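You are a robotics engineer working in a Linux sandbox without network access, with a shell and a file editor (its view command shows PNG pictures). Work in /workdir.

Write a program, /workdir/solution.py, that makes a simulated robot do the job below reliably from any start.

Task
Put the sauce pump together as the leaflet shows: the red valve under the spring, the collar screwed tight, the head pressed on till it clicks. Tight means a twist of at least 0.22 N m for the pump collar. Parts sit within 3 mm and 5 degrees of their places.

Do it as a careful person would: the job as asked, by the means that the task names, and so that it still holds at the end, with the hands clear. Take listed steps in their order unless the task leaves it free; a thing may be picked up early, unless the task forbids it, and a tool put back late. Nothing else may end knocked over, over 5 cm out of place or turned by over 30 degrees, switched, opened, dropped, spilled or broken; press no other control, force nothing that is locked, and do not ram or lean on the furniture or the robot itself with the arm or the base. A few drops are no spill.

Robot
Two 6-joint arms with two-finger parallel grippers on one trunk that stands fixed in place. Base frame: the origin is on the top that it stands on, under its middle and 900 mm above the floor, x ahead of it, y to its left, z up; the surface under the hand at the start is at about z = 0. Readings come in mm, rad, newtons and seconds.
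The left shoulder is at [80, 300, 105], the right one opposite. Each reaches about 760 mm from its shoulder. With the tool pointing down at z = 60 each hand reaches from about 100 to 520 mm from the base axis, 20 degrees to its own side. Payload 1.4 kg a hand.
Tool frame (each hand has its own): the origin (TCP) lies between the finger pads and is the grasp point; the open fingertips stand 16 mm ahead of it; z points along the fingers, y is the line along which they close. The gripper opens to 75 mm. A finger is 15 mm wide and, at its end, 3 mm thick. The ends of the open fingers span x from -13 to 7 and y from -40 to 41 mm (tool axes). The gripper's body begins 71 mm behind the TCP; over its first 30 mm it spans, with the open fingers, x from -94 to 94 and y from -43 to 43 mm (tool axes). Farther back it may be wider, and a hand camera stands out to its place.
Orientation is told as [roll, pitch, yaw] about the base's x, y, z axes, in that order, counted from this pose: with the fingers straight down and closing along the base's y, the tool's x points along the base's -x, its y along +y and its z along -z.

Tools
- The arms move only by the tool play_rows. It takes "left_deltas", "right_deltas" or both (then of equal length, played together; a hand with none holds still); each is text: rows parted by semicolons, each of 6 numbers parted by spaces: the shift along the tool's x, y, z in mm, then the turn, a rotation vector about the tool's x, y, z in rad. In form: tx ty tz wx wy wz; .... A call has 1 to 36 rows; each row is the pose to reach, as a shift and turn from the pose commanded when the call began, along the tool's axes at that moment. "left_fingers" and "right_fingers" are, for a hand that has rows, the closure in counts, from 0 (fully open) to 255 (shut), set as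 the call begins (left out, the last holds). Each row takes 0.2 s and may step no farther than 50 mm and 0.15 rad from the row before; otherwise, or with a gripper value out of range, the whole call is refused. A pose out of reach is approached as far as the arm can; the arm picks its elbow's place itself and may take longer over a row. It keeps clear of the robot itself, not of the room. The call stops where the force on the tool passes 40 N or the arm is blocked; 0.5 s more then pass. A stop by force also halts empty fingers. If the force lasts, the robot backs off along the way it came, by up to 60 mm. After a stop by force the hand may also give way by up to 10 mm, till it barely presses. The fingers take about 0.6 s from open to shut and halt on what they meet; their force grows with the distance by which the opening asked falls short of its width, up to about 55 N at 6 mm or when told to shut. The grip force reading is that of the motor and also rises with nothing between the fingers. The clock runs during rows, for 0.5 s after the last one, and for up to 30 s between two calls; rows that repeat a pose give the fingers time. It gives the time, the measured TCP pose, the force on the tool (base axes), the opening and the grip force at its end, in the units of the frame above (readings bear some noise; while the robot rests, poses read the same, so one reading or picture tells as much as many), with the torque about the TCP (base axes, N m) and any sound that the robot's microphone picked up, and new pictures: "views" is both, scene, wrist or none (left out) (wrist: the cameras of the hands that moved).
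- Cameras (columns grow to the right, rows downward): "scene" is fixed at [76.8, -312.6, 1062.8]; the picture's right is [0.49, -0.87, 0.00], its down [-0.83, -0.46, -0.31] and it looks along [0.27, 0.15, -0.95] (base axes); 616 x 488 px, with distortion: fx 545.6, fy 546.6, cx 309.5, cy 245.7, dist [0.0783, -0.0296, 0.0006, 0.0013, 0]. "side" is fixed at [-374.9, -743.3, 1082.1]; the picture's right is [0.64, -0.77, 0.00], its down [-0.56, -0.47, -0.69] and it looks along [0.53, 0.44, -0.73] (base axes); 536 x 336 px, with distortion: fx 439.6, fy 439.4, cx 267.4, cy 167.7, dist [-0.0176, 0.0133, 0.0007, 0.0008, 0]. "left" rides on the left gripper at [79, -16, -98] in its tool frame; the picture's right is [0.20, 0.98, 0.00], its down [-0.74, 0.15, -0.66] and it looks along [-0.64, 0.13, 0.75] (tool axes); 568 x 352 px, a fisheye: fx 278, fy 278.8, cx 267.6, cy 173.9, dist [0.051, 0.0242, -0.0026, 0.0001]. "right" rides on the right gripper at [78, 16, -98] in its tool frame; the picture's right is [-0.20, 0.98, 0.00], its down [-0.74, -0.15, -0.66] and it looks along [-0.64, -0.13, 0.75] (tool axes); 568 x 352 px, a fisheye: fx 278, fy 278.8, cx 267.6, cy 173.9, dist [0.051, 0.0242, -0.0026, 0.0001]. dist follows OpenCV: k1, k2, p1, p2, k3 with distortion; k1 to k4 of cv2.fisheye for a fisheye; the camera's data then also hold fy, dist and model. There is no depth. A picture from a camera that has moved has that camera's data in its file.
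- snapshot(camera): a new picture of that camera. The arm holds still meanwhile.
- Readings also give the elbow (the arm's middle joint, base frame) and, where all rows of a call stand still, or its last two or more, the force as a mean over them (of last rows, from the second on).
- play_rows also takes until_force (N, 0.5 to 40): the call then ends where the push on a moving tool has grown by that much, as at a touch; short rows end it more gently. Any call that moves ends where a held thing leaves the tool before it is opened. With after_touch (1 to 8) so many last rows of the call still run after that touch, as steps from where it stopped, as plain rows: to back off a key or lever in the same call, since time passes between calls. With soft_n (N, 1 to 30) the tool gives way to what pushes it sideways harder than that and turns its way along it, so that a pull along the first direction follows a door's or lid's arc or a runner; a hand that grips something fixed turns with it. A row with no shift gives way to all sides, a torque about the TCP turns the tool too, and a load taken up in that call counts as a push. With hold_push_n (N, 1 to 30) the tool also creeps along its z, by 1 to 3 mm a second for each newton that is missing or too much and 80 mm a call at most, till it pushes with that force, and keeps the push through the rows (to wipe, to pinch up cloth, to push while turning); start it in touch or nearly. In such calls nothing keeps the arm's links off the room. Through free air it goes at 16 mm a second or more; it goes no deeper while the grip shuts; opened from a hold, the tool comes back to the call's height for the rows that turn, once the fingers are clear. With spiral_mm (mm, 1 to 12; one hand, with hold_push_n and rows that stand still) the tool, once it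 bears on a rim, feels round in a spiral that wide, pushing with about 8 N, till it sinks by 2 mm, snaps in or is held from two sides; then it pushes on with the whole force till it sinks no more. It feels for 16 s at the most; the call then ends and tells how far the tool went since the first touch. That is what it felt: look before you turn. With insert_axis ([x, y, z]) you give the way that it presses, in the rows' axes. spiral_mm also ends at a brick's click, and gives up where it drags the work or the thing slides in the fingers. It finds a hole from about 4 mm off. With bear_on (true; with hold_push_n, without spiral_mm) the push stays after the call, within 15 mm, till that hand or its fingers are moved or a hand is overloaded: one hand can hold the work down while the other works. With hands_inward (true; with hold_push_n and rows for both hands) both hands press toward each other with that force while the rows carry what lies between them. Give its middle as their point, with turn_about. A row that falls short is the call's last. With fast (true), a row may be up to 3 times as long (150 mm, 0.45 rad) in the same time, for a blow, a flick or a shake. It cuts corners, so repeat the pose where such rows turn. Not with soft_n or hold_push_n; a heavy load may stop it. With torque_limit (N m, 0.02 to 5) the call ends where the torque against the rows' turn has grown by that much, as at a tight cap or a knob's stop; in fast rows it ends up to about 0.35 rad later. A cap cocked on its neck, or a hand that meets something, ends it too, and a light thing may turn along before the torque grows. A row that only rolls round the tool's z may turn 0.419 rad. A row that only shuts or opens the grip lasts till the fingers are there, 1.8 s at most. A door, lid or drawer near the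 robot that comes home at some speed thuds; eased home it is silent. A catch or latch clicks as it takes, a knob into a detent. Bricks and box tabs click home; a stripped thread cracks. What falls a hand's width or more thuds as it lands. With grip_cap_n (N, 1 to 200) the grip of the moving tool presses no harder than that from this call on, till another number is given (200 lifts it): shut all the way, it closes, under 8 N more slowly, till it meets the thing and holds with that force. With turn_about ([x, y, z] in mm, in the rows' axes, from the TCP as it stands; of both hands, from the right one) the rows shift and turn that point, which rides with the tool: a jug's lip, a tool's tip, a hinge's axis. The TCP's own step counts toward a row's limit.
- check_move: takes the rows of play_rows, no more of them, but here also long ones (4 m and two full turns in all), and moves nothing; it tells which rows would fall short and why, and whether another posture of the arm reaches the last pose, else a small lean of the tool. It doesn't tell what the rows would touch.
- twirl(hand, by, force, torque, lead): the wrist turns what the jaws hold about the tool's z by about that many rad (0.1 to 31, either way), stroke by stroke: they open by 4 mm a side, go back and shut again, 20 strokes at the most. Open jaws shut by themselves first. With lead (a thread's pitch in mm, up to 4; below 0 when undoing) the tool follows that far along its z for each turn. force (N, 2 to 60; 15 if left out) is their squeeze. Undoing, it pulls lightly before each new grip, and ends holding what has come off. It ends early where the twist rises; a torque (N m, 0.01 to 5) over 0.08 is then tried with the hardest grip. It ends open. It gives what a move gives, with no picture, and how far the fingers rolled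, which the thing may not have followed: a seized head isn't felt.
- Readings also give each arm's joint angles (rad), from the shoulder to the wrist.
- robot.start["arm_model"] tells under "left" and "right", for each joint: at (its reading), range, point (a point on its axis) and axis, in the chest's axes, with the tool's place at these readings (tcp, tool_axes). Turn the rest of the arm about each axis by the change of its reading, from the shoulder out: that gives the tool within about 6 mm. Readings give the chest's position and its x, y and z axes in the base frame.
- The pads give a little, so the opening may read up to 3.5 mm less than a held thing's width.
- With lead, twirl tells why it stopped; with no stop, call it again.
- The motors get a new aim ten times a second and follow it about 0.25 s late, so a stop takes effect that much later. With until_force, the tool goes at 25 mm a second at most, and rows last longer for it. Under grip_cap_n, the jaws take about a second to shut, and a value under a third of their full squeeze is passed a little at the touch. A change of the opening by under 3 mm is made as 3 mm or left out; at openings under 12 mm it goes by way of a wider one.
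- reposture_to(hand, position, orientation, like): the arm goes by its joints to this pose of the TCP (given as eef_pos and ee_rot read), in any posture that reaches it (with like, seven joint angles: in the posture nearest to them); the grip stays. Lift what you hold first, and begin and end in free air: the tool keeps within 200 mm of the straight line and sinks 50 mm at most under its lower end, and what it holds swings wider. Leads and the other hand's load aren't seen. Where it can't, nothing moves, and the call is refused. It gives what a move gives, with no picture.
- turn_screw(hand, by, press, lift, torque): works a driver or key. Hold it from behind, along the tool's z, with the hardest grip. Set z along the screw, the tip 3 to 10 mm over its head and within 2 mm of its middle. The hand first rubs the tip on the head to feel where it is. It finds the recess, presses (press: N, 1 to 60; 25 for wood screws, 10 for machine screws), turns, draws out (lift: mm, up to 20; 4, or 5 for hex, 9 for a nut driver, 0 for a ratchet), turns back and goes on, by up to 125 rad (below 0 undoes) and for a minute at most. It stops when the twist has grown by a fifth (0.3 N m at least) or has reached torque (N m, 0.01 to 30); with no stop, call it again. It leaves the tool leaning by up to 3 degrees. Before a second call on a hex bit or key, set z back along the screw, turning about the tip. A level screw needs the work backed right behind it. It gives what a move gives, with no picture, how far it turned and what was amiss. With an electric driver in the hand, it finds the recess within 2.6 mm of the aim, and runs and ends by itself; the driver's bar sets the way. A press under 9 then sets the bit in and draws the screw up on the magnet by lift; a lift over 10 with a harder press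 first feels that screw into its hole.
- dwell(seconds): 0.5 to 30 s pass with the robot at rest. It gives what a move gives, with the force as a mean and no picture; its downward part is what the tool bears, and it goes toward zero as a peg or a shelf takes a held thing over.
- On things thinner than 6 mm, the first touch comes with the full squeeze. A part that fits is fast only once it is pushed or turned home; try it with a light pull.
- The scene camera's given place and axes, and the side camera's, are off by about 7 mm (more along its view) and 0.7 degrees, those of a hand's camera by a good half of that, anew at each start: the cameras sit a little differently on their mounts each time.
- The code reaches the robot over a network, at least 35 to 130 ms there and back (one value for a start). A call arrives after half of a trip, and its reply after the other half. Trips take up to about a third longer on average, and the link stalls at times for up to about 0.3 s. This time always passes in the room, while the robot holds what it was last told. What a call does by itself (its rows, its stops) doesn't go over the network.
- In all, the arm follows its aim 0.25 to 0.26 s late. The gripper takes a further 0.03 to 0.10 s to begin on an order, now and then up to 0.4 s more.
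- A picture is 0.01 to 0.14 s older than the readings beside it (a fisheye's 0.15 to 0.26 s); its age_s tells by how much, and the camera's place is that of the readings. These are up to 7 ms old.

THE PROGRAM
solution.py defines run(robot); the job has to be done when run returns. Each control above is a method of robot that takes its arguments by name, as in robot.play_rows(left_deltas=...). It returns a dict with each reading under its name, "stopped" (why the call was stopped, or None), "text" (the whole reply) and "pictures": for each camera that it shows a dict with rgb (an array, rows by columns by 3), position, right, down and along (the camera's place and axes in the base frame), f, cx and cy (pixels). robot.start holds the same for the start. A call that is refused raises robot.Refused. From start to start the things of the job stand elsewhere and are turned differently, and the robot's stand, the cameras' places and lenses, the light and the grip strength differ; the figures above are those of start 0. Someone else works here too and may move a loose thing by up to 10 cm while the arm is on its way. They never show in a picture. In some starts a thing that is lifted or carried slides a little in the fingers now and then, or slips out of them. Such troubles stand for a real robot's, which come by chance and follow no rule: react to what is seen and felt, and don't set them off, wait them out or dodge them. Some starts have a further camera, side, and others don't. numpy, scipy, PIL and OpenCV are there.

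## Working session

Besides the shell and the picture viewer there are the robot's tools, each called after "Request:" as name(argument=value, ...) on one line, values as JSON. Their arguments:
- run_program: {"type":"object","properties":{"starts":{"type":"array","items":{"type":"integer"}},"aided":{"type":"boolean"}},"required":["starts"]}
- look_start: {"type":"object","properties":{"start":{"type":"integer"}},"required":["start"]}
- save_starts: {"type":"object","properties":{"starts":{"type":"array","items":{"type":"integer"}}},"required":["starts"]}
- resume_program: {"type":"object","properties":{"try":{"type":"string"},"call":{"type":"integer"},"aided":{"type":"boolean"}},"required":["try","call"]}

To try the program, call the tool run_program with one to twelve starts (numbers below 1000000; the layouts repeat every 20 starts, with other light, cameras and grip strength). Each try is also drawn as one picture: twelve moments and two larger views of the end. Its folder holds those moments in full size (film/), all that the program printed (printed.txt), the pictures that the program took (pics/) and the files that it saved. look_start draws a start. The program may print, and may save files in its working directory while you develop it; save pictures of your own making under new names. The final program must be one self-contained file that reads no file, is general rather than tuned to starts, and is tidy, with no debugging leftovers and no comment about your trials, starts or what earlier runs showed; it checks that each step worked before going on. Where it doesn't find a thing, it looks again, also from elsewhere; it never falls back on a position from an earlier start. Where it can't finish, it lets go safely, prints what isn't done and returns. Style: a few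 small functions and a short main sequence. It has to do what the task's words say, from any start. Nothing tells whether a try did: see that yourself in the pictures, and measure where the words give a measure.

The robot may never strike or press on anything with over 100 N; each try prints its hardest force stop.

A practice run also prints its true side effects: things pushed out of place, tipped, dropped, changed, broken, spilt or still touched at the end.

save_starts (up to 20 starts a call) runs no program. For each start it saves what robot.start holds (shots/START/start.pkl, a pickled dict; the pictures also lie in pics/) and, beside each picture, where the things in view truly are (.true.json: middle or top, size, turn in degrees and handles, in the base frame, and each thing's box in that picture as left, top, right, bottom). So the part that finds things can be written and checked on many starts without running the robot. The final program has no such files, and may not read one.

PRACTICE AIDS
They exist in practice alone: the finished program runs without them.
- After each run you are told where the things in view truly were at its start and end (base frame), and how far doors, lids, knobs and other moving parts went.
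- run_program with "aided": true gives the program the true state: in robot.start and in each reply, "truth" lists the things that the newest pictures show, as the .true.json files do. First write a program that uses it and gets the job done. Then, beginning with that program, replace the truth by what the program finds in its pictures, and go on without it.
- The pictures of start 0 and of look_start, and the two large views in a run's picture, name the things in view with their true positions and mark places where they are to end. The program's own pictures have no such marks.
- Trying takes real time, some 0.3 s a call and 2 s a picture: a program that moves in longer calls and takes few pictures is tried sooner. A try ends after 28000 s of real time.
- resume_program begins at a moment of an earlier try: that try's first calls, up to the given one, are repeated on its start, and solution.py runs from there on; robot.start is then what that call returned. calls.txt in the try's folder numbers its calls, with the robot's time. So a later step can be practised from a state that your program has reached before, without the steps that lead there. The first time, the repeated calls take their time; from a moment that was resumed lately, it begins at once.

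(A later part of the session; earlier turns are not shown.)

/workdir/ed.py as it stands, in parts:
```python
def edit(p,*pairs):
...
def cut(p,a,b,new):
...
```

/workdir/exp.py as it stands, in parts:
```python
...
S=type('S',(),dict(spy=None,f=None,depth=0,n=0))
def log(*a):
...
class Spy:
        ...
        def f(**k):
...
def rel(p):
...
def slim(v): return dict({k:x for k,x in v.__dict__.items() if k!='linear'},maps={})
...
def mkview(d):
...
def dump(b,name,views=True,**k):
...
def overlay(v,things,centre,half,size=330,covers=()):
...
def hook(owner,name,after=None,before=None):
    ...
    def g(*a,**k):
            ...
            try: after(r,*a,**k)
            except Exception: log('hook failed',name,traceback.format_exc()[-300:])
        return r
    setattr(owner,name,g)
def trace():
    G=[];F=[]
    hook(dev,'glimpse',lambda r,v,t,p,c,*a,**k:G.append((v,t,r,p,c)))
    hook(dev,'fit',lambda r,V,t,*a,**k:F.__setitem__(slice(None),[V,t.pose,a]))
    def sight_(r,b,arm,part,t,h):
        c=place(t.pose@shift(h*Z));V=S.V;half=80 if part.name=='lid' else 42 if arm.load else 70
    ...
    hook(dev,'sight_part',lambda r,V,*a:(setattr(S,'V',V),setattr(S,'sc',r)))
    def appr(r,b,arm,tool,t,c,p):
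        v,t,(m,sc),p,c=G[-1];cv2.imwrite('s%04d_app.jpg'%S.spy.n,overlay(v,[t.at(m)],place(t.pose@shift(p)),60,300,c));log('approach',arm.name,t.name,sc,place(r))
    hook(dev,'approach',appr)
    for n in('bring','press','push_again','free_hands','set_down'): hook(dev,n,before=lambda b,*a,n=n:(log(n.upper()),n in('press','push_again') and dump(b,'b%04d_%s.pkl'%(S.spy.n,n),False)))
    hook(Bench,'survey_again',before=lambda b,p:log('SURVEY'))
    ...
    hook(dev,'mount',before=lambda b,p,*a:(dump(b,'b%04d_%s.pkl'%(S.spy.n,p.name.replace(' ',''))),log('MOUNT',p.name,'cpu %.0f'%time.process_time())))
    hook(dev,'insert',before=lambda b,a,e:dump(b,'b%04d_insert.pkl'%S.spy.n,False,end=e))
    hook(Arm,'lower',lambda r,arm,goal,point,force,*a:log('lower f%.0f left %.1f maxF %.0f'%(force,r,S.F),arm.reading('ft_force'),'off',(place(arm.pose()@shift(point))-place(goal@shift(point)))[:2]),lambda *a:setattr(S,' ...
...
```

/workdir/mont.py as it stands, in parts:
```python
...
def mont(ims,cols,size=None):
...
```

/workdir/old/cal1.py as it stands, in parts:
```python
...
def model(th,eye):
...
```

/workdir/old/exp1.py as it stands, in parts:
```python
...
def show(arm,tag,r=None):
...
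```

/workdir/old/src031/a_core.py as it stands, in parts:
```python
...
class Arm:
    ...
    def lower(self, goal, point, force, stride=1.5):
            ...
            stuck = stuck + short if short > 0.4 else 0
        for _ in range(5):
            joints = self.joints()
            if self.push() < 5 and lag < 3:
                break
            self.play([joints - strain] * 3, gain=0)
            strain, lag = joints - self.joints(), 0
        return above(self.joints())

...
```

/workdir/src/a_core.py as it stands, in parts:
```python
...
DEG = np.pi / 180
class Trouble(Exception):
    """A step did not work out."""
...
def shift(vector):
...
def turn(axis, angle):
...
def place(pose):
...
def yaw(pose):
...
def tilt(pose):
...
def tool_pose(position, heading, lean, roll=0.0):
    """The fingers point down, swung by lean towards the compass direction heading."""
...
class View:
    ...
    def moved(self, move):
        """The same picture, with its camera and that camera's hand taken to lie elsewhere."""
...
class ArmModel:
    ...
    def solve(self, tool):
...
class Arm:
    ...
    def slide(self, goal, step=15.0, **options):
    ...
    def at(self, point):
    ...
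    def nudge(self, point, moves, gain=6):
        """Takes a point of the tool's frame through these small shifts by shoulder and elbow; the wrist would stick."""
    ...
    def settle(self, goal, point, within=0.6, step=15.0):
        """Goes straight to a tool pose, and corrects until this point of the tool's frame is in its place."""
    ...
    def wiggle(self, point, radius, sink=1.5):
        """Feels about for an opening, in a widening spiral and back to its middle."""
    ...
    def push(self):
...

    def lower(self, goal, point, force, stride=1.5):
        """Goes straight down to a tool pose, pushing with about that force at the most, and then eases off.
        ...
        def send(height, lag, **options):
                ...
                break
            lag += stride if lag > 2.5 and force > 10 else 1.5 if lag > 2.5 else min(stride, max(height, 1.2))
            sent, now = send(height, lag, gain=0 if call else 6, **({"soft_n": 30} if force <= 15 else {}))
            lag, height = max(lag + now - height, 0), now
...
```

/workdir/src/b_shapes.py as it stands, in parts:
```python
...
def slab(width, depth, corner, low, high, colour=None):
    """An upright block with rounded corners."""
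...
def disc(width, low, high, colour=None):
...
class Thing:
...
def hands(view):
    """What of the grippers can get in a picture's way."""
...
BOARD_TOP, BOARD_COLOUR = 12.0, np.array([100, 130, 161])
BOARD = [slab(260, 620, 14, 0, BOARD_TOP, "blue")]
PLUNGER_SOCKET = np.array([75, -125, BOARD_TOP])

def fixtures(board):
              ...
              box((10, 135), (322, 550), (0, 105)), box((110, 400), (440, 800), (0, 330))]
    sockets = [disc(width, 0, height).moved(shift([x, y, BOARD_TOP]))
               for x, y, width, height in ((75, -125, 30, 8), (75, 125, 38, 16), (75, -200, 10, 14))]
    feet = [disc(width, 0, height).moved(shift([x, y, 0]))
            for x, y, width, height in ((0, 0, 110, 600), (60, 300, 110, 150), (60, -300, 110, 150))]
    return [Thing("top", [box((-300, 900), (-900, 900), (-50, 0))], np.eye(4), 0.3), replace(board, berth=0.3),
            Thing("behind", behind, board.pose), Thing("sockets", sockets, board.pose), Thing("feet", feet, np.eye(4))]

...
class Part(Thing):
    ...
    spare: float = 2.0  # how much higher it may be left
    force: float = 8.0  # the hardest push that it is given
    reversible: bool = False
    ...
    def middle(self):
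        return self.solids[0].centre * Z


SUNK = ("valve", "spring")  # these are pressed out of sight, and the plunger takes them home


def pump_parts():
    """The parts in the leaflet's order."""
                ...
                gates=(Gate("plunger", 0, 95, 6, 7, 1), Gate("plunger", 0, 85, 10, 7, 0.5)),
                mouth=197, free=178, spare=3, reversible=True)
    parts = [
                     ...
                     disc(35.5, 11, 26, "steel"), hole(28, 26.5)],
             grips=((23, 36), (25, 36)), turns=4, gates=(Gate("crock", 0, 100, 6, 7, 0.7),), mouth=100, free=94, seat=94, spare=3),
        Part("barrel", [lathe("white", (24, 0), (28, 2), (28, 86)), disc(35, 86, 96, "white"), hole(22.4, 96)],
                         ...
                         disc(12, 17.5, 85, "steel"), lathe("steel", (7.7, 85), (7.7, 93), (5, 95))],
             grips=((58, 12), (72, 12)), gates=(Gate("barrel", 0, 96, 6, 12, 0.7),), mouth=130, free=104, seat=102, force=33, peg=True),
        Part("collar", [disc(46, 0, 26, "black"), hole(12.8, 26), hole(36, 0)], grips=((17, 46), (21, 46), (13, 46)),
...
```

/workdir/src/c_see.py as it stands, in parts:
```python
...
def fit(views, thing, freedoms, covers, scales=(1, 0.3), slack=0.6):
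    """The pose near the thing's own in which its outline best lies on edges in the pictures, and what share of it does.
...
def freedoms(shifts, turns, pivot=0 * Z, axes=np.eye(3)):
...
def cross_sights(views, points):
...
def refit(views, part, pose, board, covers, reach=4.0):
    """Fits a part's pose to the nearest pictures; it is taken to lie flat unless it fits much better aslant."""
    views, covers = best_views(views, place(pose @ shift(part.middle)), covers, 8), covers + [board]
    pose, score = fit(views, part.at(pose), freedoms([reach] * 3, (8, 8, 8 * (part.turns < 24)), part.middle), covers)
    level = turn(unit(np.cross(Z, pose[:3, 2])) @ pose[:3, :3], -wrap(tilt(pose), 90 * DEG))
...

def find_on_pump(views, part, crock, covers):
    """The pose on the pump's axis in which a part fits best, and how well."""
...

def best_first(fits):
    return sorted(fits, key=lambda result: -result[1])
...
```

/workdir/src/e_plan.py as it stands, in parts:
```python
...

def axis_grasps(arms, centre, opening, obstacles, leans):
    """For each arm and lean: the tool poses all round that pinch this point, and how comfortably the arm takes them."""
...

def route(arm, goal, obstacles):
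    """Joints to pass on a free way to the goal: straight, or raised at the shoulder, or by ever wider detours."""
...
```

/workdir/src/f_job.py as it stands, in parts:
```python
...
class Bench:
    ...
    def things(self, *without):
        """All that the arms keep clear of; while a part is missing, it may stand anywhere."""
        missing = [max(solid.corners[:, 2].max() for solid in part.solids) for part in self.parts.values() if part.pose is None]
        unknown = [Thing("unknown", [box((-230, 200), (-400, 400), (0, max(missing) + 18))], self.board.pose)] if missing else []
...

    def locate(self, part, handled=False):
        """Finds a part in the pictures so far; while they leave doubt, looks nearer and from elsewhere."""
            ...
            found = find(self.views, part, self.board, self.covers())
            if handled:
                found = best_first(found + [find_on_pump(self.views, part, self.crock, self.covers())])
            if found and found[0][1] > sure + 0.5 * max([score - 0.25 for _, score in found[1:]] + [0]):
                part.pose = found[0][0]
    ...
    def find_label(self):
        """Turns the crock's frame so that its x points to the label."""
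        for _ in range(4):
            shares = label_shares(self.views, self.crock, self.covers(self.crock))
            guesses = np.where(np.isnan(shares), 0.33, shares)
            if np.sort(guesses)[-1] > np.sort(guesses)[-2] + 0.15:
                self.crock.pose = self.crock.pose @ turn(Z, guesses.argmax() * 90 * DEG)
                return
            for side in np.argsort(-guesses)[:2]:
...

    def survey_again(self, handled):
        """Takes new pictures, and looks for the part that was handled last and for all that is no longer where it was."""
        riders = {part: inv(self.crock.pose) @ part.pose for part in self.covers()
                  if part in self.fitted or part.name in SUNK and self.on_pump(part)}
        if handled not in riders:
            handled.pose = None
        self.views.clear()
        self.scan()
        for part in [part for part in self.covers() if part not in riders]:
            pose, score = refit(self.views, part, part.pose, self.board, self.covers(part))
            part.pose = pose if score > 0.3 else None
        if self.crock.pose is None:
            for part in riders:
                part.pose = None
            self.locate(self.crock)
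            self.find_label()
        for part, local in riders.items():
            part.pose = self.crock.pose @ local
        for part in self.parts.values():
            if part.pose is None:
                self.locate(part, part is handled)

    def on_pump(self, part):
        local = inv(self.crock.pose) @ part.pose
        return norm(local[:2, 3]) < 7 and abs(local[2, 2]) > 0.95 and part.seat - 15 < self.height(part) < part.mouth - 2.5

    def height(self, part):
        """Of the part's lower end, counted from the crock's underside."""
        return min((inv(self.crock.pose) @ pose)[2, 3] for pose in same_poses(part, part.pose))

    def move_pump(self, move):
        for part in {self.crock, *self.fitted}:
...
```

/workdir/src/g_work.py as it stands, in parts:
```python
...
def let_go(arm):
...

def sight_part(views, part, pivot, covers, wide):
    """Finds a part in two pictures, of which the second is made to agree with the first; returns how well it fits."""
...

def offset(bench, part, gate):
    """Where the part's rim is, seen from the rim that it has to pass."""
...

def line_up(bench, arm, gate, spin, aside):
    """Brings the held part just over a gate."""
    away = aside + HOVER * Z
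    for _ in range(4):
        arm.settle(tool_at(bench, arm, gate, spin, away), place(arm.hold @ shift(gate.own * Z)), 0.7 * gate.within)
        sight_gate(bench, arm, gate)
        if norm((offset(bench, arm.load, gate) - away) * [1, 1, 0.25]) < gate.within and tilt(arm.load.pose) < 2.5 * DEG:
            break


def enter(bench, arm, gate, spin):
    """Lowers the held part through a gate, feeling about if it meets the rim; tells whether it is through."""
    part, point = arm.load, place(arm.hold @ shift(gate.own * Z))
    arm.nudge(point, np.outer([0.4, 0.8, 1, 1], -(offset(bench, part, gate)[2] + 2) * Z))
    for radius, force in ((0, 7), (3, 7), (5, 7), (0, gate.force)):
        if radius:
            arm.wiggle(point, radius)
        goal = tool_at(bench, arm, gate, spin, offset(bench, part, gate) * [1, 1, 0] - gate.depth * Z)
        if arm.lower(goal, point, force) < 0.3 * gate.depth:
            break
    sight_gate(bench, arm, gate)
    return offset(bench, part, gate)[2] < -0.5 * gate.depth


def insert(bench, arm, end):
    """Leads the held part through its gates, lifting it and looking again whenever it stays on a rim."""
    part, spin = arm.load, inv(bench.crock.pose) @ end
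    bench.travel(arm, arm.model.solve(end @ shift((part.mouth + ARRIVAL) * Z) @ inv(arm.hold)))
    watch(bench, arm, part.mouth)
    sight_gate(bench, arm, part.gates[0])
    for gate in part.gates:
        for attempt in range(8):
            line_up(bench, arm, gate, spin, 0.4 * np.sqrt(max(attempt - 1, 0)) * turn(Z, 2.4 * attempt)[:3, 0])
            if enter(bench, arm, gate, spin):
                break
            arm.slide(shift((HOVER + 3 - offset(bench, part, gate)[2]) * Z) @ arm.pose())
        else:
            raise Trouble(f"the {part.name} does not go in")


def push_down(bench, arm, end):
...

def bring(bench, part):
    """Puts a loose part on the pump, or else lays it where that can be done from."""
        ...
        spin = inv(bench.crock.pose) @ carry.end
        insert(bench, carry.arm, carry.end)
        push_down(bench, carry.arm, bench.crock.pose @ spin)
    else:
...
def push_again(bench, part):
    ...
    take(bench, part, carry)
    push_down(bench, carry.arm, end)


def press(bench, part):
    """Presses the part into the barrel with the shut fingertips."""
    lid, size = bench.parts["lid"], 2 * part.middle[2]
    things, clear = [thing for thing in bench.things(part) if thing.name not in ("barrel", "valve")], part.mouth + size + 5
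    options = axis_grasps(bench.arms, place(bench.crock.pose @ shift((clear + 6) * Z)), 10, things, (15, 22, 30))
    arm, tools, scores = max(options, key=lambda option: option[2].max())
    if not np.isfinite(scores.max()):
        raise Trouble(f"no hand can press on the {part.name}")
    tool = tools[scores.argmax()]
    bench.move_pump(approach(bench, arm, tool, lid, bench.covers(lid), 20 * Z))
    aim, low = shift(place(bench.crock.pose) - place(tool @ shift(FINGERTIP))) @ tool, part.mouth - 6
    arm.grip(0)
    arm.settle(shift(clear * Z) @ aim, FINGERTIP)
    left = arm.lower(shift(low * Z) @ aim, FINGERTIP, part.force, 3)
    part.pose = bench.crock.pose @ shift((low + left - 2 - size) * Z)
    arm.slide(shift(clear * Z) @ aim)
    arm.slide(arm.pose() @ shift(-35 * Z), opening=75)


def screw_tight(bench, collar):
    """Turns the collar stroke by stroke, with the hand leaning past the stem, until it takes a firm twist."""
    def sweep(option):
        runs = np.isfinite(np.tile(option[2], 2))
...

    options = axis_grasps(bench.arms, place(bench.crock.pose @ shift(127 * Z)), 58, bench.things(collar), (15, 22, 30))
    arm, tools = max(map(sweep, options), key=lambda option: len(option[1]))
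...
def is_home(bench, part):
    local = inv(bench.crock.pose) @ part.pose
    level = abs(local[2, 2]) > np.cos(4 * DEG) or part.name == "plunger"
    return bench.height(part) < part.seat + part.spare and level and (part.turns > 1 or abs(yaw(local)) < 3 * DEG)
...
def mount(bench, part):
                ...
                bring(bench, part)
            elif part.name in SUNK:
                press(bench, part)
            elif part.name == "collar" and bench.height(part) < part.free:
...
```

```bash
cd /workdir && cat > /tmp/p.py <<'E'
from ed import *
edit('src/a_core.py',
('def lower(self, goal, point, force, stride=1.5):','def lower(self, goal, point, force):'),
('''            lag += stride if lag > 2.5 and force > 10 else 1.5 if lag > 2.5 else min(stride, max(height, 1.2))
''','''            stride = np.clip(height / 3 - 4, 1.5 if force < 10 else 3, 8)
            lag += stride if lag > 2.5 else min(stride, max(height, 1.2))
'''),
('''        for _ in range(4):
            if lag < 3:
                break
            sent, now = send(height, 1.5, gain=0)
            lag, height = 1.5 + now - height, now
''','''        for _ in range(5):
            if lag < 3 and self.push() < 12:
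                break
            lag = min(lag - 1.5, 1.5)
            sent, now = send(height, lag, gain=0)
            lag, height = lag + now - height, now
'''))
p='src/b_shapes.py'
edit(p,('''BOARD = [slab(260, 620, 14, 0, BOARD_TOP, "blue")]
''','''SOCKETS = [disc(width, 0, height).moved(shift([x, y, BOARD_TOP]))
           for x, y, width, height in ((75, -125, 30, 8), (75, 125, 38, 16), (75, -200, 10, 14))]
BOARD = [slab(260, 620, 14, 0, BOARD_TOP, "blue"), *SOCKETS]
'''),('''    sockets = [disc(width, 0, height).moved(shift([x, y, BOARD_TOP]))
               for x, y, width, height in ((75, -125, 30, 8), (75, 125, 38, 16), (75, -200, 10, 14))]
''',''),('Thing("sockets", sockets,','Thing("sockets", SOCKETS,'),
('''    force: float = 8.0''','''    lean: float = 4.0  # by how many degrees it may be left leaning
    force: float = 8.0'''),
('seat=94, spare=3)','seat=94, lean=2)'),('seat=102, force=33','seat=102, lean=12, force=33'),
('''        return self.solids[0].centre * Z
''','''        return self.solids[0].centre * Z

    @property
    def length(self):
        return max(solid.corners[:, 2].max() for solid in self.solids)
'''),('spare=3, reversible=True)','spare=3, lean=6, reversible=True)'))
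cut('src/c_see.py','def find_on_pump','def best_first','''def find_near(views, part, poses, covers):
    """The best fit of a part near any of these poses."""
    loose = freedoms((2, 2, 4), (4, 4, 10 * (part.turns < 24)), part.middle)
    return best_first([fit(best_views(views, place(pose @ shift(part.length * Z)), covers, 6), part.at(pose), loose, covers)
                       for pose in poses])[0]


''')
edit('src/c_see.py',('''    views, covers = best_views(views, place(pose @ shift(part.middle)), covers, 8), covers + [board]
''','''    views, covers = best_views(views, place(pose @ shift(part.middle)), covers, 8), covers + [board]
'''))
p='src/f_job.py'
edit(p,('''[max(solid.corners[:, 2].max() for solid in part.solids) for part''','[part.length for part'),
('def locate(self, part, handled=False):','def locate(self, part, hints=()):'),
('''            if handled:
                found = best_first(found + [find_on_pump(self.views, part, self.crock, self.covers())])
''','''            if len(hints):
                pose, score = find_near(self.views, part, hints, self.covers() + [self.board])
                found = best_first([(pose, 1.3 * score)] + [other for other in found if norm(place(other[0] - pose)) > 25])
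'''))
cut(p,'    def survey_again','    def on_pump','''    def survey_again(self, handled):
        """Takes new pictures, and looks for the part that was handled last and for all that is no longer where it was."""
        hidden, hints = handled.name in SUNK and handled.pose is not None and self.on_pump(handled), []
        if not hidden:
            hints, handled.pose = [handled.pose] * (handled.pose is not None), None
        self.views.clear()
        self.scan()
        if self.fitted:
            self.find_pump()
        for part in self.covers(*self.fitted, handled, *[self.crock] * bool(self.fitted)):
            pose, score = refit(self.views, part, part.pose, self.board, self.covers(part))
            part.pose = None if score < 0.15 else pose if score > 0.3 else part.pose
        if self.crock.pose is None:
            self.locate(self.crock)
            self.find_label()
        heights = np.arange(handled.mouth, handled.mouth - handled.length / 2 if handled.name in SUNK else handled.seat - 7, -8)
        for part in self.parts.values():
            if part.pose is None:
                self.locate(part, hints + list(self.crock.pose @ shift(heights[:, None] * Z)) if part is handled else [])

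    def find_pump(self):
        """Follows the pump by its lid, in case that it was pushed."""
        lid = self.parts["lid"]
        self.look_round(place(lid.pose))
        near = best_views(self.views, place(lid.pose @ shift([30, 30, 12])), [], 6)
        pose, score = fit(near, lid, freedoms((8, 8, 1.5), 5 * Z), self.covers(lid))
        if score < 0.15:
            raise Trouble("the pump is not where it was")
        self.move_pump(pose @ inv(lid.pose))

''')
p='src/g_work.py'
cut(p,'def sight_part','def offset','''def both_views(bench, arm):
    return [bench.look(arm.name), bench.look(bench.rig.other(arm).name)]


def sight_part(views, part, pivot, covers):
    """A part's pose in two pictures, of which the second is made to agree with the first; None if they do not show it."""
    for wide in (1, 3):
        pose, _ = glimpse(views[0], part, pivot, covers, 1.5 * wide, 1.5 * wide)
        other, _ = glimpse(views[1], part.at(pose), pivot, covers, 2 + wide, 2 * wide)
        second = views[1].moved(shift(place((pose - other) @ shift(pivot))))
        loose = freedoms((0.7, 0.7, 0.7), (2 * wide, 2 * wide, 2 * (part.turns < 24)), pivot)
        pose, score = fit([views[0], second], part.at(pose), loose, covers, (1, 0.4, 0.15), 0.2)
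        if score > 0.27 - 0.02 * wide:
            views[1] = second
            return pose
    return None


def sight_target(bench, views, target, point):
    """Finds a point of a part of the pump in two pictures; the plunger may lean by itself, all else moves as one."""
    covers, wobbly = bench.covers(target), target.name == "plunger"
    for wide in (1, 2.5):
        loose = freedoms(wide * np.array([2.5, 2.5, 1.5]), wide * (2.5 * (X + Y) if wobbly else 1.5 * (target.turns < 24) * Z), 10 * Z)
        pose, score = fit(views, target, loose, covers)
        if score > 0.22:
            break
    if score < 0.1 or target is bench.crock and norm(place(pose - target.pose)) > 9:
        raise Trouble(f"the {target.name} is not where it was")
    if target is not bench.crock:  # its glaze mirrors the board, so it shows less exactly from here than from above
        seen = [place(glimpse(view, target.at(pose), point, covers, 1.5, wobbly)[0] @ shift(point)) for view in views]
        pose = shift(cross_sights(views, seen) - place(pose @ shift(point))) @ pose
        if wobbly:
            target.pose = pose
        else:
            bench.move_pump(pose @ inv(target.pose))


def sight(bench, arm, gate, entered=False):
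    """With both hands' cameras: brings the poses of the held part and of its gate's target up to date, as this arm has them."""
    part, views = arm.load, both_views(bench, arm)
    pose = sight_part(views, part, place(inv(arm.hold) @ shift(PINCH))[2] * Z, bench.covers(part))
    if pose is not None:
        part.pose, arm.hold = pose, inv(arm.pose()) @ pose
        if not (entered and gate.target == "crock"):
            sight_target(bench, views, bench.parts[gate.target], gate.other * Z)
    elif not entered:
        raise Trouble(f"the {part.name} is not in the fingers as it should be")


''')
cut(p,'def line_up','def bring','''def line_up(bench, arm, gate, spin, aside):
    """Brings the held part just over a gate."""
    away = aside + HOVER * Z
    for within in gate.within * np.array([1, 1.5, 2, 2]):
        arm.settle(tool_at(bench, arm, gate, spin, away), place(arm.hold @ shift(gate.own * Z)), 0.8 * gate.within)
        sight(bench, arm, gate)
        if norm((offset(bench, arm.load, gate) - away) * [1, 1, 0.25]) < within and tilt(arm.load.pose) < 2.5 * DEG:
            break


def enter(bench, arm, gate, spin):
    """Lowers the held part through a gate, feeling about if it meets the rim; tells whether it is through."""
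    part, point = arm.load, place(arm.hold @ shift(gate.own * Z))
    arm.nudge(point, np.outer([0.4, 0.8, 1, 1], -(offset(bench, part, gate)[2] + 2) * Z))
    for radius, force in [(0, 7), (3, 7), (5, 7)] + [(0, gate.force)] * (gate.force > 7):
        if radius:
            arm.wiggle(point, radius)
        goal = tool_at(bench, arm, gate, spin, offset(bench, part, gate) * [1, 1, 0] - gate.depth * Z)
        if arm.lower(goal, point, force) < 0.3 * gate.depth:
            break
    sight(bench, arm, gate, entered=True)
    return offset(bench, part, gate)[2] < -0.55 * gate.depth


def insert(bench, arm, spin):
    """Leads the held part through its gates, lifting it and looking again whenever it stays on a rim."""
    part = arm.load
    bench.travel(arm, arm.model.solve(bench.crock.pose @ spin @ shift((part.mouth + ARRIVAL) * Z) @ inv(arm.hold)))
    watch(bench, arm, part.mouth)
    sight(bench, arm, part.gates[0])
    for gate in part.gates:
        for attempt in range(6):
            aside = np.sqrt(max(attempt - 1, 0)) * turn(Z, 2.4 * attempt)[:3, 0] / 2
            turned = spin @ turn(Z, DEG * np.sign(attempt) * (-1) ** attempt * (part.name == "lid"))
            line_up(bench, arm, gate, turned, aside)
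            if enter(bench, arm, gate, turned):
                break
            arm.slide(shift((HOVER + 3 - offset(bench, part, gate)[2]) * Z) @ arm.pose())
        else:
            raise Trouble(f"the {part.name} does not go in")


def push_down(bench, arm, spin):
    """Takes the held part down the pump as far as the fingers can, leaves it there and looks how it sits."""
    part, low = arm.load, lowest_hold(arm.load, inv(arm.hold))
    goal = bench.crock.pose @ spin @ shift((low - 12 * (low == part.seat)) * Z)
    goal = shift(place(part.pose - goal) * [1, 1, 0]) @ goal
    arm.lower(goal @ inv(arm.hold), place(arm.hold), part.force)
    let_go(arm)
    if part.name not in SUNK:
        inspect(bench, arm, part)


def inspect(bench, arm, part):
    """Finds how a part sits on the pump, against the collar or the lid."""
    mark = bench.parts["collar" if bench.parts["collar"] in bench.fitted else "lid"]
    watch(bench, arm, (part.seat + part.grips[0][0] + mark.seat + 20) / 2)
    views, pivot, height = both_views(bench, arm), 20 * Z, max(bench.height(part), part.seat)
    if part is not mark:
        part.pose = bench.crock.pose @ turn(Z, yaw(inv(bench.crock.pose) @ part.pose)) @ shift(height * Z)
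    pose = sight_part(views, mark, pivot, bench.covers(mark))
    if pose is None:
        raise Trouble(f"the {mark.name} is not where it should be")
    if part is not mark:
        move = shift(place((pose - mark.pose) @ shift(pivot)))
        bench.move_pump(move)
        loose = freedoms((1, 1, 4), (part.lean / 2, part.lean / 2, 3 * (part.turns < 24)), part.middle)
        pose, score = fit(views, part.at(move @ part.pose), loose, bench.covers(part), (1, 0.4, 0.15), 0.3)
        if score < 0.15:
            raise Trouble(f"the {part.name} is not to be seen on the pump")
    part.pose = pose


''')
edit(p,('''        insert(bench, carry.arm, carry.end)
        push_down(bench, carry.arm, bench.crock.pose @ spin)''','''        insert(bench, carry.arm, spin)
        push_down(bench, carry.arm, spin)'''),('''    push_down(bench, carry.arm, end)''','''    push_down(bench, carry.arm, inv(crock) @ end)'''),
('''            elif part.name in SUNK:
''','''            elif part.name in ("barrel", *SUNK):
'''),
('''np.cos(4 * DEG) or part.name == "plunger"''','np.cos(part.lean * DEG)'))
cut(p,'def press','def screw_tight','''def press(bench, part):
    """Presses on the barrel's rim with the fingertips, or with shut fingers on what sticks out of it."""
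    lid, clear, low = bench.parts["lid"], bench.height(part) + part.length + 20, BARREL_TOP - 6
    opening, things = 0 if part.name in SUNK else 24, bench.things(part, bench.parts["barrel"], bench.parts["valve"])
    options = axis_grasps(bench.arms, place(bench.crock.pose @ shift(np.c_[[clear + 6, low + 12]] * Z)), 30, things)
    arm, tools, scores = max(options, key=lambda option: option[2].max())
    if not np.isfinite(scores.max()):
        raise Trouble(f"no hand can press on the {part.name}")
    tool = tools[scores.argmax()]
    bench.move_pump(approach(bench, arm, tool, lid, bench.covers(lid), 20 * Z))
    aim = shift(place(bench.crock.pose - tool @ shift(FINGERTIP))) @ tool
    arm.slide(shift(clear * Z) @ aim, opening=opening)
    arm.settle(shift((clear - 8) * Z) @ aim, FINGERTIP)
    left = arm.lower(shift(low * Z) @ aim, FINGERTIP, part.force)
    part.pose = bench.crock.pose @ shift((low + left - 2 - part.length) * Z)
    arm.slide(shift(15 * Z) @ arm.pose())
    arm.slide(arm.pose() @ shift(-35 * Z), opening=75)
    if part.name not in SUNK:
        inspect(bench, arm, part)


''')
edit(p,('''place(bench.crock.pose @ shift(127 * Z)), 58, bench.things(collar), (15, 22, 30))''','''[place(bench.crock.pose @ shift(127 * Z))], 58, bench.things(collar))'''))
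cut('src/e_plan.py','def axis_grasps','def route','''def axis_grasps(arms, points, opening, obstacles):
    """For each arm and lean: the tool poses all round that pinch the first point, and how comfortably it takes all points."""
    for arm, lean in itertools.product(arms, (15, 22, 30)):
        tools = [tool_pose(point, np.arange(72) * 5 * DEG, lean * DEG) @ shift(-PINCH) for point in points]
        stations = [(poses, np.full(72, opening)) for poses in (*tools, tools[0] @ shift(-BACK_OFF * Z))]
        yield arm, tools[0], ease(arm, stations, np.ones(72, bool), obstacles)


''')
edit('src/b_shapes.py',('''SUNK = (''','''BARREL_TOP = 130.0
SUNK = ('''))
cut('exp.py','    def sight_(r',"    def appr(r",'''    def show(b,V,part,t,m,half): cv2.imwrite('s%04d_%s.jpg'%(S.spy.n,part.name.replace(' ','')),mont([overlay(v,[part,t],m,half,300,b.covers(part,t)) for v in V],2))
    def sight_(r,b,arm,gate,**k):
        part=arm.load;t=b.parts[gate.target];h=gate.other;c=place(t.pose@shift(h*Z));V=S.V;show(b,V,part,t,c+5*Z,80 if part.name=='lid' else 42);p=shift(gate.own*Z)
        log('sight',t.name,S.sc,'%.2f/%.2f'%(G[-2][2][1],G[-1][2][1]),'at',offset(b,part,gate),'t%.1f'%(tilt(part.pose)/DEG),'y%.1f'%(yaw(inv(b.crock.pose)@part.pose)/DEG) if part.turns<24 else '','dp',place(part.pose@p)-place(S.pre['poses'][part.name]@p),'dt',c-place(S.pre['poses'][t.name]@shift(h*Z)),rel(part),'tt%.1f'%(tilt(t.pose)/DEG)+rel(t)[4:] if t.name=='plunger' else '')
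    def inspect_(r,b,arm,part):
        t=b.parts['collar' if b.parts['collar'] in b.fitted else 'lid'];show(b,S.V,part,t,(place(t.pose)+place(part.pose@shift(part.length*Z)))/2,75);L=inv(b.crock.pose)@part.pose
        log('INSPECT',S.sc,'%.2f'%F[0],place(L),'t%.1f y%.1f'%(tilt(L)/DEG,yaw(L)/DEG),rel(part))
    def presight(b,arm,gate,**k): S.pre=dict(poses={n:p.pose for n,p in b.parts.items()},hold=arm.hold,fitted=[p.name for p in b.fitted],part=(arm.load or gate).name,gate=arm.load and arm.load.gates.index(gate),k=k);S.b=b
    hook(dev,'sight',sight_,presight);hook(dev,'inspect',inspect_,presight)
    hook(dev,'sight_part',lambda r,V,*a:(setattr(S,'V',V),setattr(S,'sc','%.2f'%F[0]+'!'*(r is None))),lambda *a:pickle.dump(dict(S.pre,views=[slim(v) for v in S.b.views[-2:]]),open('s%04d.pkl'%S.spy.n,'wb')))
''')
edit('exp.py',("F.__setitem__(slice(None),[V,t.pose,a])","F.__setitem__(slice(None),[r[1]])"),
("lambda b,a,e:dump(b,'b%04d_insert.pkl'%S.spy.n,False,end=e)","lambda b,a,e:dump(b,'b%04d_insert.pkl'%S.spy.n,False,spin=e)"),
("""(log(n.upper()),""","""(log(n.upper()),limit(n),"""),
("def trace():","""def limit(n):
    S.count=getattr(S,'count',0)+(n=='free_hands')
    if S.count>getattr(S,'most',1): raise KeyboardInterrupt('too many troubles')
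def trace():"""))
open('t_s.py','w').write('''# replay saved sights: python t_s.py run n n ...
from exp import *
def load(f):
    d=pickle.load(open('runs/%s.pkl'%f,'rb'));V=[mkview(v) for v in d['views']]
    b=Bench.__new__(Bench);b.parts=pump_parts();b.crock=b.parts['crock'];b.views=V
    for n,p in d['poses'].items(): b.parts[n].pose=p
    b.fitted=[b.parts[n] for n in d['fitted']];return b,V,d
def redo(f):
    b,V,d=load(f);part=b.parts[d['part']];tool=V[0].hands[V[0].camera][0];held=d['gate'] is not None
    arm=type('A',(),dict(name=0,hold=d['hold'],load=part if held else None,pose=lambda s:tool))()
    dev.both_views=lambda *a:list(V);dev.watch=lambda *a:0;S.spy.n=int(f[-4:]);os.chdir('v')
    try: dev.sight(b,arm,part.gates[d['gate']],**d['k']) if held else dev.inspect(b,arm,part);im=cv2.imread(glob.glob('s%04d_%s.jpg'%(S.spy.n,part.name.replace(' ','')))[0])
    except Trouble as e: im=mont([overlay(v,[part],place(part.pose),75,300) for v in V],2)
    os.chdir('..');return im
if __name__=='__main__':
    S.spy=type('',(),dict(n=0,truth={},last={}))();S.f=sys.stdout;trace()
    I=[redo(sys.argv[1]+'/s%04d'%int(n)) for n in sys.argv[2:]];cv2.imwrite('v/a.jpg',mont(I,2));os.system('rm -f v/s0*')
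''')
edit('old/drive.py',('except Exception','except BaseException'))
E
PYTHONPATH=. python /tmp/p.py && python -c "import exp" && cp old/drive.py solution.py
(for i in $(seq 40); do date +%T; top -bn1 | sed -n '8,12p' | cut -c40-; sleep 45; done > /tmp/top.txt 2>&1 &)
```

```text
(no output)
```

Request:
run_program(starts=[66,78,79,86,98,99], aided=true)

```text
start 66: the program ran to its end; ended at 710 s after 422 calls; force stops 0; side effects: none; picture: runs/038_start66/film.png
truly, at the start (base frame, mm): sauce crock middle [395.0, -165.0, 62.0], turned 13.0 degrees; crock lid middle [288.0, -9.0, 25.0], turned 91.0 degrees; pump barrel middle [386.0, -1.0, 60.0], turned -67.0 degrees; foot valve middle [451.0, -43.0, 20.0], turned 90.0 degrees; return spring middle [243.0, -307.0, 35.0], turned 166.0 degrees; pump plunger middle [410.0, -295.0, 60.0], turned -90.0 degrees; portion ring middle [457.0, -352.0, 18.0], turned -88.0 degrees; portion ring middle [235.0, -369.0, 18.0], turned 18.0 degrees; pump collar middle [300.0, -355.0, 25.0], turned 33.0 degrees; pump head middle [305.0, -457.0, 24.0], turned 10.0 degrees; cup of grounds middle [370.0, 330.0, 33.0], turned -90.0 degrees; roasted bean jar middle [410.0, 200.0, 50.0], turned -90.0 degrees; pump drying board middle [335.0, -170.0, 14.0], turned -90.0 degrees; probe thermometer middle [249.0, 293.0, 9.0], turned -100.0 degrees; print key middle [593.0, -310.0, 79.0], slid to -0.0 (shut 0.0, open 3.0); label printer middle [610.0, -270.0, 51.0], turned -90.0 degrees
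truly, at the end (base frame, mm): sauce crock middle [399.0, -164.0, 62.0], turned 13.0 degrees; crock lid middle [400.0, -165.0, 119.0], turned 13.0 degrees; pump barrel middle [400.0, -165.0, 94.0], turned -113.0 degrees; foot valve middle [400.0, -165.0, 141.0], turned 117.0 degrees; return spring middle [244.0, -307.0, 35.0], turned 166.0 degrees; pump plunger middle [411.0, -295.0, 60.0], turned -90.0 degrees; portion ring middle [458.0, -352.0, 18.0], turned -88.0 degrees; portion ring middle [236.0, -369.0, 18.0], turned 18.0 degrees; pump collar middle [301.0, -355.0, 25.0], turned 33.0 degrees; pump head middle [306.0, -456.0, 24.0], turned 10.0 degrees; pump drying board middle [336.0, -170.0, 14.0], turned -90.0 degrees; teal t-shirt middle [98.0, 584.0, 32.0], its own corners (two of the hem, then the upper outer ends) [[19.0, 579.0, 1.0], [91.0, 589.0, 1.0], [148.0, 486.0, 1.0], [43.0, 661.0, 1.0]], the middle of its top edge [182.0, 562.0, 5.0], 20% lying open; print key middle [593.0, -310.0, 79.0], slid to -0.0 (shut 0.0, open 3.0); bench brush middle [250.0, 520.0, 7.0], turned -82.0 degrees; sauce pump leaflet middle [615.0, 28.0, 133.0], turned -92.0 degrees; label printer middle [610.0, -270.0, 51.0], turned -90.0 degrees
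truly, parts that move: print key slides from 0 (shut) to 3 (open) mm: -0 at the start, -0 to -0 on the way, -0 at the end; label printer cover turns from 0 (shut) to 95 (open) degrees: -0 at the start, -0 to -0 on the way, -0 at the end; grinder crank turns from 0 (shut) to 360 (open) degrees: -0 at the start, -0 to -0 on the way, -0 at the end
OOPS ['File "solution 7 run', 'g_work 337 mount'] dev.Trouble: the valve would not go into its place

start 78: the program ran to its end; ended at 674 s after 428 calls; force stops 0; side effects: none; picture: runs/038_start78/film.png
truly, at the start (base frame, mm): sauce crock middle [255.0, 120.0, 62.0], turned 24.0 degrees; crock lid middle [279.0, 394.0, 25.0], turned 12.0 degrees; pump barrel middle [446.0, 143.0, 60.0], turned -99.0 degrees; foot valve middle [453.0, 94.0, 20.0], turned 148.0 degrees; return spring middle [343.0, -84.0, 35.0], turned -62.0 degrees; pump plunger middle [412.0, -1.0, 60.0], turned -89.0 degrees; portion ring middle [447.0, -182.0, 18.0], turned 33.0 degrees; portion ring middle [306.0, -147.0, 18.0], turned 45.0 degrees; pump collar middle [373.0, 204.0, 25.0], turned 14.0 degrees; pump head middle [262.0, -96.0, 24.0], turned -93.0 degrees; sample pouch middle [320.0, -380.0, 6.0]; pump drying board middle [335.0, 123.0, 14.0], turned -89.0 degrees; roasted bean jar middle [410.0, 500.0, 50.0], turned -90.0 degrees; sauce pump leaflet middle [619.0, 347.0, 133.0], turned -88.0 degrees; sealer jaw middle [640.0, -301.0, 160.0], turned to -24.0 degrees (shut -24.0, open 0.0); sample pouch middle [320.0, -495.0, 6.0]
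truly, at the end (base frame, mm): sauce crock middle [258.0, 117.0, 62.0], turned 24.0 degrees; crock lid middle [258.0, 117.0, 119.0], turned -66.0 degrees; pump barrel middle [258.0, 116.0, 94.0], turned -70.0 degrees; foot valve middle [258.0, 116.0, 140.0], turned 85.0 degrees; return spring middle [344.0, -85.0, 35.0], turned -62.0 degrees; pump plunger middle [412.0, -2.0, 60.0], turned -89.0 degrees; portion ring middle [448.0, -183.0, 18.0], turned 33.0 degrees; portion ring middle [307.0, -148.0, 18.0], turned 45.0 degrees; pump collar middle [373.0, 204.0, 25.0], turned 14.0 degrees; pump head middle [262.0, -97.0, 24.0], turned -93.0 degrees; pump drying board middle [336.0, 122.0, 14.0], turned -89.0 degrees; sample pouch middle [320.0, -495.0, 6.0]; sample pouch middle [320.0, -380.0, 6.0]; print key middle [593.0, -10.0, 79.0], slid to -0.0 (shut 0.0, open 3.0); roasted bean jar middle [410.0, 500.0, 50.0], turned -90.0 degrees; label printer middle [610.0, 30.0, 51.0], turned -90.0 degrees
truly, parts that move: sealer jaw turns from -24 (shut) to 0 (open) degrees: -24 at the start, -24 to -24 on the way, -24 at the end; print key slides from 0 (shut) to 3 (open) mm: -0 at the start, -0 to -0 on the way, -0 at the end; label printer cover turns from 0 (shut) to 95 (open) degrees: -0 at the start, -0 to -0 on the way, -0 at the end; sealer timer dial turns from 0 (shut) to 100 (open) degrees: 0 at the start, 0 to 0 on the way, 0 at the end
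OOPS ['File "solution 7 run', 'g_work 337 mount'] dev.Trouble: the valve would not go into its place

start 79: the program ran to its end; ended at 1020 s after 571 calls; force stops 0; side effects: none; picture: runs/038_start79/film.png
truly, at the start (base frame, mm): sauce crock middle [261.0, 34.0, 62.0], turned 159.0 degrees; crock lid middle [227.0, 350.0, 25.0], turned 97.0 degrees; pump barrel middle [408.0, -53.0, 60.0], turned 53.0 degrees; foot valve middle [346.0, 413.0, 20.0], turned 134.0 degrees; return spring middle [472.0, -138.0, 35.0], turned 82.0 degrees; pump plunger middle [426.0, 1.0, 60.0], turned -91.0 degrees; portion ring middle [449.0, 122.0, 18.0], turned -78.0 degrees; portion ring middle [461.0, 50.0, 18.0], turned 28.0 degrees; pump collar middle [329.0, 236.0, 25.0], turned 94.0 degrees; pump head middle [287.0, -92.0, 24.0], turned 74.0 degrees; sample pouch middle [320.0, -380.0, 6.0]; pump drying board middle [353.0, 127.0, 14.0], turned -91.0 degrees; roasted bean jar middle [410.0, 500.0, 50.0], turned -90.0 degrees; sauce pump leaflet middle [637.0, 325.0, 133.0], turned -91.0 degrees; sealer jaw middle [640.0, -301.0, 160.0], turned to -24.0 degrees (shut -24.0, open 0.0); sample pouch middle [320.0, -495.0, 6.0]
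truly, at the end (base frame, mm): sauce crock middle [262.0, 32.0, 62.0], turned 159.0 degrees; crock lid middle [263.0, 33.0, 119.0], turned 69.0 degrees; pump barrel middle [263.0, 32.0, 94.0], turned 60.0 degrees; foot valve middle [263.0, 32.0, 60.0], turned -15.0 degrees; return spring middle [264.0, 32.0, 91.0], turned 105.0 degrees; pump plunger middle [263.0, 32.0, 162.0], turned -81.0 degrees; portion ring middle [449.0, 121.0, 18.0], turned -78.0 degrees; portion ring middle [462.0, 50.0, 18.0], turned 28.0 degrees; pump collar middle [263.0, 33.0, 141.0], turned -18.0 degrees; pump head middle [288.0, -92.0, 24.0], turned 74.0 degrees; pump drying board middle [353.0, 126.0, 14.0], turned -91.0 degrees; print key middle [593.0, -10.0, 79.0], slid to -0.0 (shut 0.0, open 3.0); label printer middle [610.0, 30.0, 51.0], turned -90.0 degrees; label printer cover middle [661.0, 30.0, 91.0], turned to -0.0 degrees (shut 0.0, open 95.0); sauce pump leaflet middle [637.0, 325.0, 133.0], turned -91.0 degrees; label printer cord middle [741.0, -60.0, 10.0]
truly, parts that move: sealer jaw turns from -24 (shut) to 0 (open) degrees: -24 at the start, -24 to -24 on the way, -24 at the end; print key slides from 0 (shut) to 3 (open) mm: -0 at the start, -0 to -0 on the way, -0 at the end; label printer cover turns from 0 (shut) to 95 (open) degrees: -0 at the start, -0 to -0 on the way, -0 at the end; sealer timer dial turns from 0 (shut) to 100 (open) degrees: 0 at the start, 0 to 0 on the way, 0 at the end; grinder crank turns from 0 (shut) to 360 (open) degrees: -0 at the start, -0 to -0 on the way, -0 at the end
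Looking again, as the barrel is not where it was.
Looking again, as the collar is nowhere to be seen.
OOPS ['File "solution 7 run', 'g_work 318 mount'] KeyboardInterrupt: too many troubles

start 86: the program ran to its end; ended at 926 s after 579 calls; force stops 0; side effects: pump collar is still touched; picture: runs/038_start86/film.png
truly, at the start (base frame, mm): sauce crock middle [395.0, -165.0, 62.0], turned 13.0 degrees; crock lid middle [288.0, -9.0, 25.0], turned 91.0 degrees; pump barrel middle [386.0, -1.0, 60.0], turned -67.0 degrees; foot valve middle [451.0, -43.0, 20.0], turned 90.0 degrees; return spring middle [243.0, -307.0, 35.0], turned 166.0 degrees; pump plunger middle [410.0, -295.0, 60.0], turned -90.0 degrees; portion ring middle [457.0, -352.0, 18.0], turned -88.0 degrees; portion ring middle [235.0, -369.0, 18.0], turned 18.0 degrees; pump collar middle [300.0, -355.0, 25.0], turned 33.0 degrees; pump head middle [305.0, -457.0, 24.0], turned 10.0 degrees; cup of grounds middle [370.0, 330.0, 33.0], turned -90.0 degrees; roasted bean jar middle [410.0, 200.0, 50.0], turned -90.0 degrees; pump drying board middle [335.0, -170.0, 14.0], turned -90.0 degrees; probe thermometer middle [249.0, 293.0, 9.0], turned -100.0 degrees; print key middle [593.0, -310.0, 79.0], slid to -0.0 (shut 0.0, open 3.0); label printer middle [610.0, -270.0, 51.0], turned -90.0 degrees
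truly, at the end (base frame, mm): sauce crock middle [399.0, -164.0, 62.0], turned 13.0 degrees; crock lid middle [398.0, -164.0, 119.0], turned 13.0 degrees; pump barrel middle [398.0, -164.0, 94.0], turned -85.0 degrees; foot valve middle [398.0, -164.0, 60.0], turned 119.0 degrees; return spring middle [398.0, -163.0, 91.0], turned 134.0 degrees; pump plunger middle [398.0, -163.0, 162.0], turned -130.0 degrees; portion ring middle [458.0, -352.0, 18.0], turned -88.0 degrees; portion ring middle [236.0, -369.0, 18.0], turned 18.0 degrees; pump collar middle [399.0, -164.0, 147.0], turned -21.0 degrees; pump head middle [306.0, -456.0, 24.0], turned 10.0 degrees; pump drying board middle [336.0, -170.0, 14.0], turned -90.0 degrees; print key middle [593.0, -310.0, 79.0], slid to -0.0 (shut 0.0, open 3.0); label printer middle [610.0, -270.0, 51.0], turned -90.0 degrees; label printer cover middle [661.0, -270.0, 91.0], turned to -0.0 degrees (shut 0.0, open 95.0); sauce pump leaflet middle [615.0, 28.0, 133.0], turned -92.0 degrees; roasted bean jar middle [410.0, 200.0, 50.0], turned -90.0 degrees
truly, parts that move: print key slides from 0 (shut) to 3 (open) mm: -0 at the start, -0 to -0 on the way, -0 at the end; label printer cover turns from 0 (shut) to 95 (open) degrees: -0 at the start, -0 to -0 on the way, -0 at the end; grinder crank turns from 0 (shut) to 360 (open) degrees: -0 at the start, -0 to -0 on the way, -0 at the end
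Looking again, as the lid is not where it was.
Looking again, as the barrel is not where it was.
OOPS ['File "solution 7 run', 'g_work 318 mount'] KeyboardInterrupt: too many troubles

start 98: the program ran to its end; ended at 421 s after 126 calls; force stops 0; side effects: none; picture: runs/038_start98/film.png
truly, at the start (base frame, mm): sauce crock middle [255.0, 120.0, 62.0], turned 24.0 degrees; crock lid middle [279.0, 394.0, 25.0], turned 12.0 degrees; pump barrel middle [446.0, 143.0, 60.0], turned -99.0 degrees; foot valve middle [453.0, 94.0, 20.0], turned 148.0 degrees; return spring middle [343.0, -84.0, 35.0], turned -62.0 degrees; pump plunger middle [412.0, -1.0, 60.0], turned -89.0 degrees; portion ring middle [447.0, -182.0, 18.0], turned 33.0 degrees; portion ring middle [306.0, -147.0, 18.0], turned 45.0 degrees; pump collar middle [373.0, 204.0, 25.0], turned 14.0 degrees; pump head middle [262.0, -96.0, 24.0], turned -93.0 degrees; sample pouch middle [320.0, -380.0, 6.0]; pump drying board middle [335.0, 123.0, 14.0], turned -89.0 degrees; roasted bean jar middle [410.0, 500.0, 50.0], turned -90.0 degrees; sauce pump leaflet middle [619.0, 347.0, 133.0], turned -88.0 degrees; sealer jaw middle [640.0, -301.0, 160.0], turned to -24.0 degrees (shut -24.0, open 0.0); sample pouch middle [320.0, -495.0, 6.0]
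truly, at the end (base frame, mm): sauce crock middle [255.0, 120.0, 62.0], turned 24.0 degrees; crock lid middle [297.0, 211.0, 69.0], turned -55.0 degrees; pump barrel middle [446.0, 143.0, 60.0], turned -99.0 degrees; foot valve middle [453.0, 94.0, 20.0], turned 148.0 degrees; return spring middle [343.0, -84.0, 35.0], turned -62.0 degrees; pump plunger middle [412.0, -1.0, 60.0], turned -89.0 degrees; portion ring middle [447.0, -182.0, 18.0], turned 33.0 degrees; portion ring middle [306.0, -147.0, 18.0], turned 45.0 degrees; pump collar middle [372.0, 204.0, 25.0], turned 14.0 degrees; pump head middle [261.0, -96.0, 24.0], turned -93.0 degrees; pump drying board middle [335.0, 123.0, 14.0], turned -89.0 degrees; sample pouch middle [320.0, -495.0, 6.0]; print key middle [593.0, -10.0, 79.0], slid to -0.0 (shut 0.0, open 3.0); sample pouch middle [320.0, -380.0, 6.0]; label printer middle [610.0, 30.0, 51.0], turned -90.0 degrees; label printer cover middle [661.0, 30.0, 91.0], turned to -0.0 degrees (shut 0.0, open 95.0)
truly, parts that move: sealer jaw turns from -24 (shut) to 0 (open) degrees: -24 at the start, -24 to -24 on the way, -24 at the end; sealer timer dial turns from 0 (shut) to 100 (open) degrees: 0 at the start, 0 to 0 on the way, 0 at the end; print key slides from 0 (shut) to 3 (open) mm: -0 at the start, -0 to -0 on the way, -0 at the end; label printer cover turns from 0 (shut) to 95 (open) degrees: -0 at the start, -0 to -0 on the way, -0 at the end
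Looking again, as the lid slipped out of the fingers.
Looking again, as the fingers did not close on the part as they should.
OOPS ['File "solution 7 run', 'g_work 318 mount'] KeyboardInterrupt: too many troubles

start 99: the program ran to its end; ended at 1098 s after 611 calls; force stops 0; side effects: none; picture: runs/038_start99/film.png
truly, at the start (base frame, mm): sauce crock middle [261.0, 34.0, 62.0], turned 159.0 degrees; crock lid middle [227.0, 350.0, 25.0], turned 97.0 degrees; pump barrel middle [408.0, -53.0, 60.0], turned 53.0 degrees; foot valve middle [346.0, 413.0, 20.0], turned 134.0 degrees; return spring middle [472.0, -138.0, 35.0], turned 82.0 degrees; pump plunger middle [426.0, 1.0, 60.0], turned -91.0 degrees; portion ring middle [449.0, 122.0, 18.0], turned -78.0 degrees; portion ring middle [461.0, 50.0, 18.0], turned 28.0 degrees; pump collar middle [329.0, 236.0, 25.0], turned 94.0 degrees; pump head middle [287.0, -92.0, 24.0], turned 74.0 degrees; sample pouch middle [320.0, -380.0, 6.0]; pump drying board middle [353.0, 127.0, 14.0], turned -91.0 degrees; roasted bean jar middle [410.0, 500.0, 50.0], turned -90.0 degrees; sauce pump leaflet middle [637.0, 325.0, 133.0], turned -91.0 degrees; sealer jaw middle [640.0, -301.0, 160.0], turned to -24.0 degrees (shut -24.0, open 0.0); sample pouch middle [320.0, -495.0, 6.0]
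truly, at the end (base frame, mm): sauce crock middle [263.0, 30.0, 62.0], turned 159.0 degrees; crock lid middle [270.0, 32.0, 125.0], turned 74.0 degrees; pump barrel middle [272.0, 33.0, 100.0], turned 34.0 degrees; foot valve middle [275.0, 34.0, 66.0], turned -3.0 degrees; pump plunger middle [268.0, 32.0, 167.0], turned -82.0 degrees; portion ring middle [450.0, 121.0, 18.0], turned -78.0 degrees; portion ring middle [462.0, 50.0, 18.0], turned 28.0 degrees; pump collar middle [269.0, 32.0, 146.0], turned -1.0 degrees; pump head middle [288.0, -93.0, 24.0], turned 74.0 degrees; pump drying board middle [354.0, 126.0, 14.0], turned -91.0 degrees; probe thermometer middle [249.0, 593.0, 9.0], turned -100.0 degrees; cup of grounds middle [370.0, 630.0, 33.0], turned -90.0 degrees; teal t-shirt middle [98.0, 884.0, 32.0], its own corners (two of the hem, then the upper outer ends) [[19.0, 879.0, 1.0], [91.0, 889.0, 1.0], [148.0, 786.0, 1.0], [43.0, 961.0, 1.0]], the middle of its top edge [182.0, 862.0, 5.0], 20% lying open; bench brush middle [250.0, 820.0, 7.0], turned -82.0 degrees; roasted bean jar middle [410.0, 500.0, 50.0], turned -90.0 degrees; print key middle [593.0, -10.0, 79.0], slid to -0.0 (shut 0.0, open 3.0)
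truly, parts that move: sealer jaw turns from -24 (shut) to 0 (open) degrees: -24 at the start, -24 to -24 on the way, -24 at the end; sealer timer dial turns from 0 (shut) to 100 (open) degrees: 0 at the start, 0 to 0 on the way, 0 at the end; print key slides from 0 (shut) to 3 (open) mm: -0 at the start, -0 to -0 on the way, -0 at the end; label printer cover turns from 0 (shut) to 95 (open) degrees: -0 at the start, -0 to -0 on the way, -0 at the end; grinder crank turns from 0 (shut) to 360 (open) degrees: -0 at the start, -0 to -0 on the way, -0 at the end
Looking again, as the barrel is not where it was.
Looking again, as the collar is nowhere to be seen.
OOPS ['File "solution 7 run', 'g_work 318 mount'] KeyboardInterrupt: too many troubles
```

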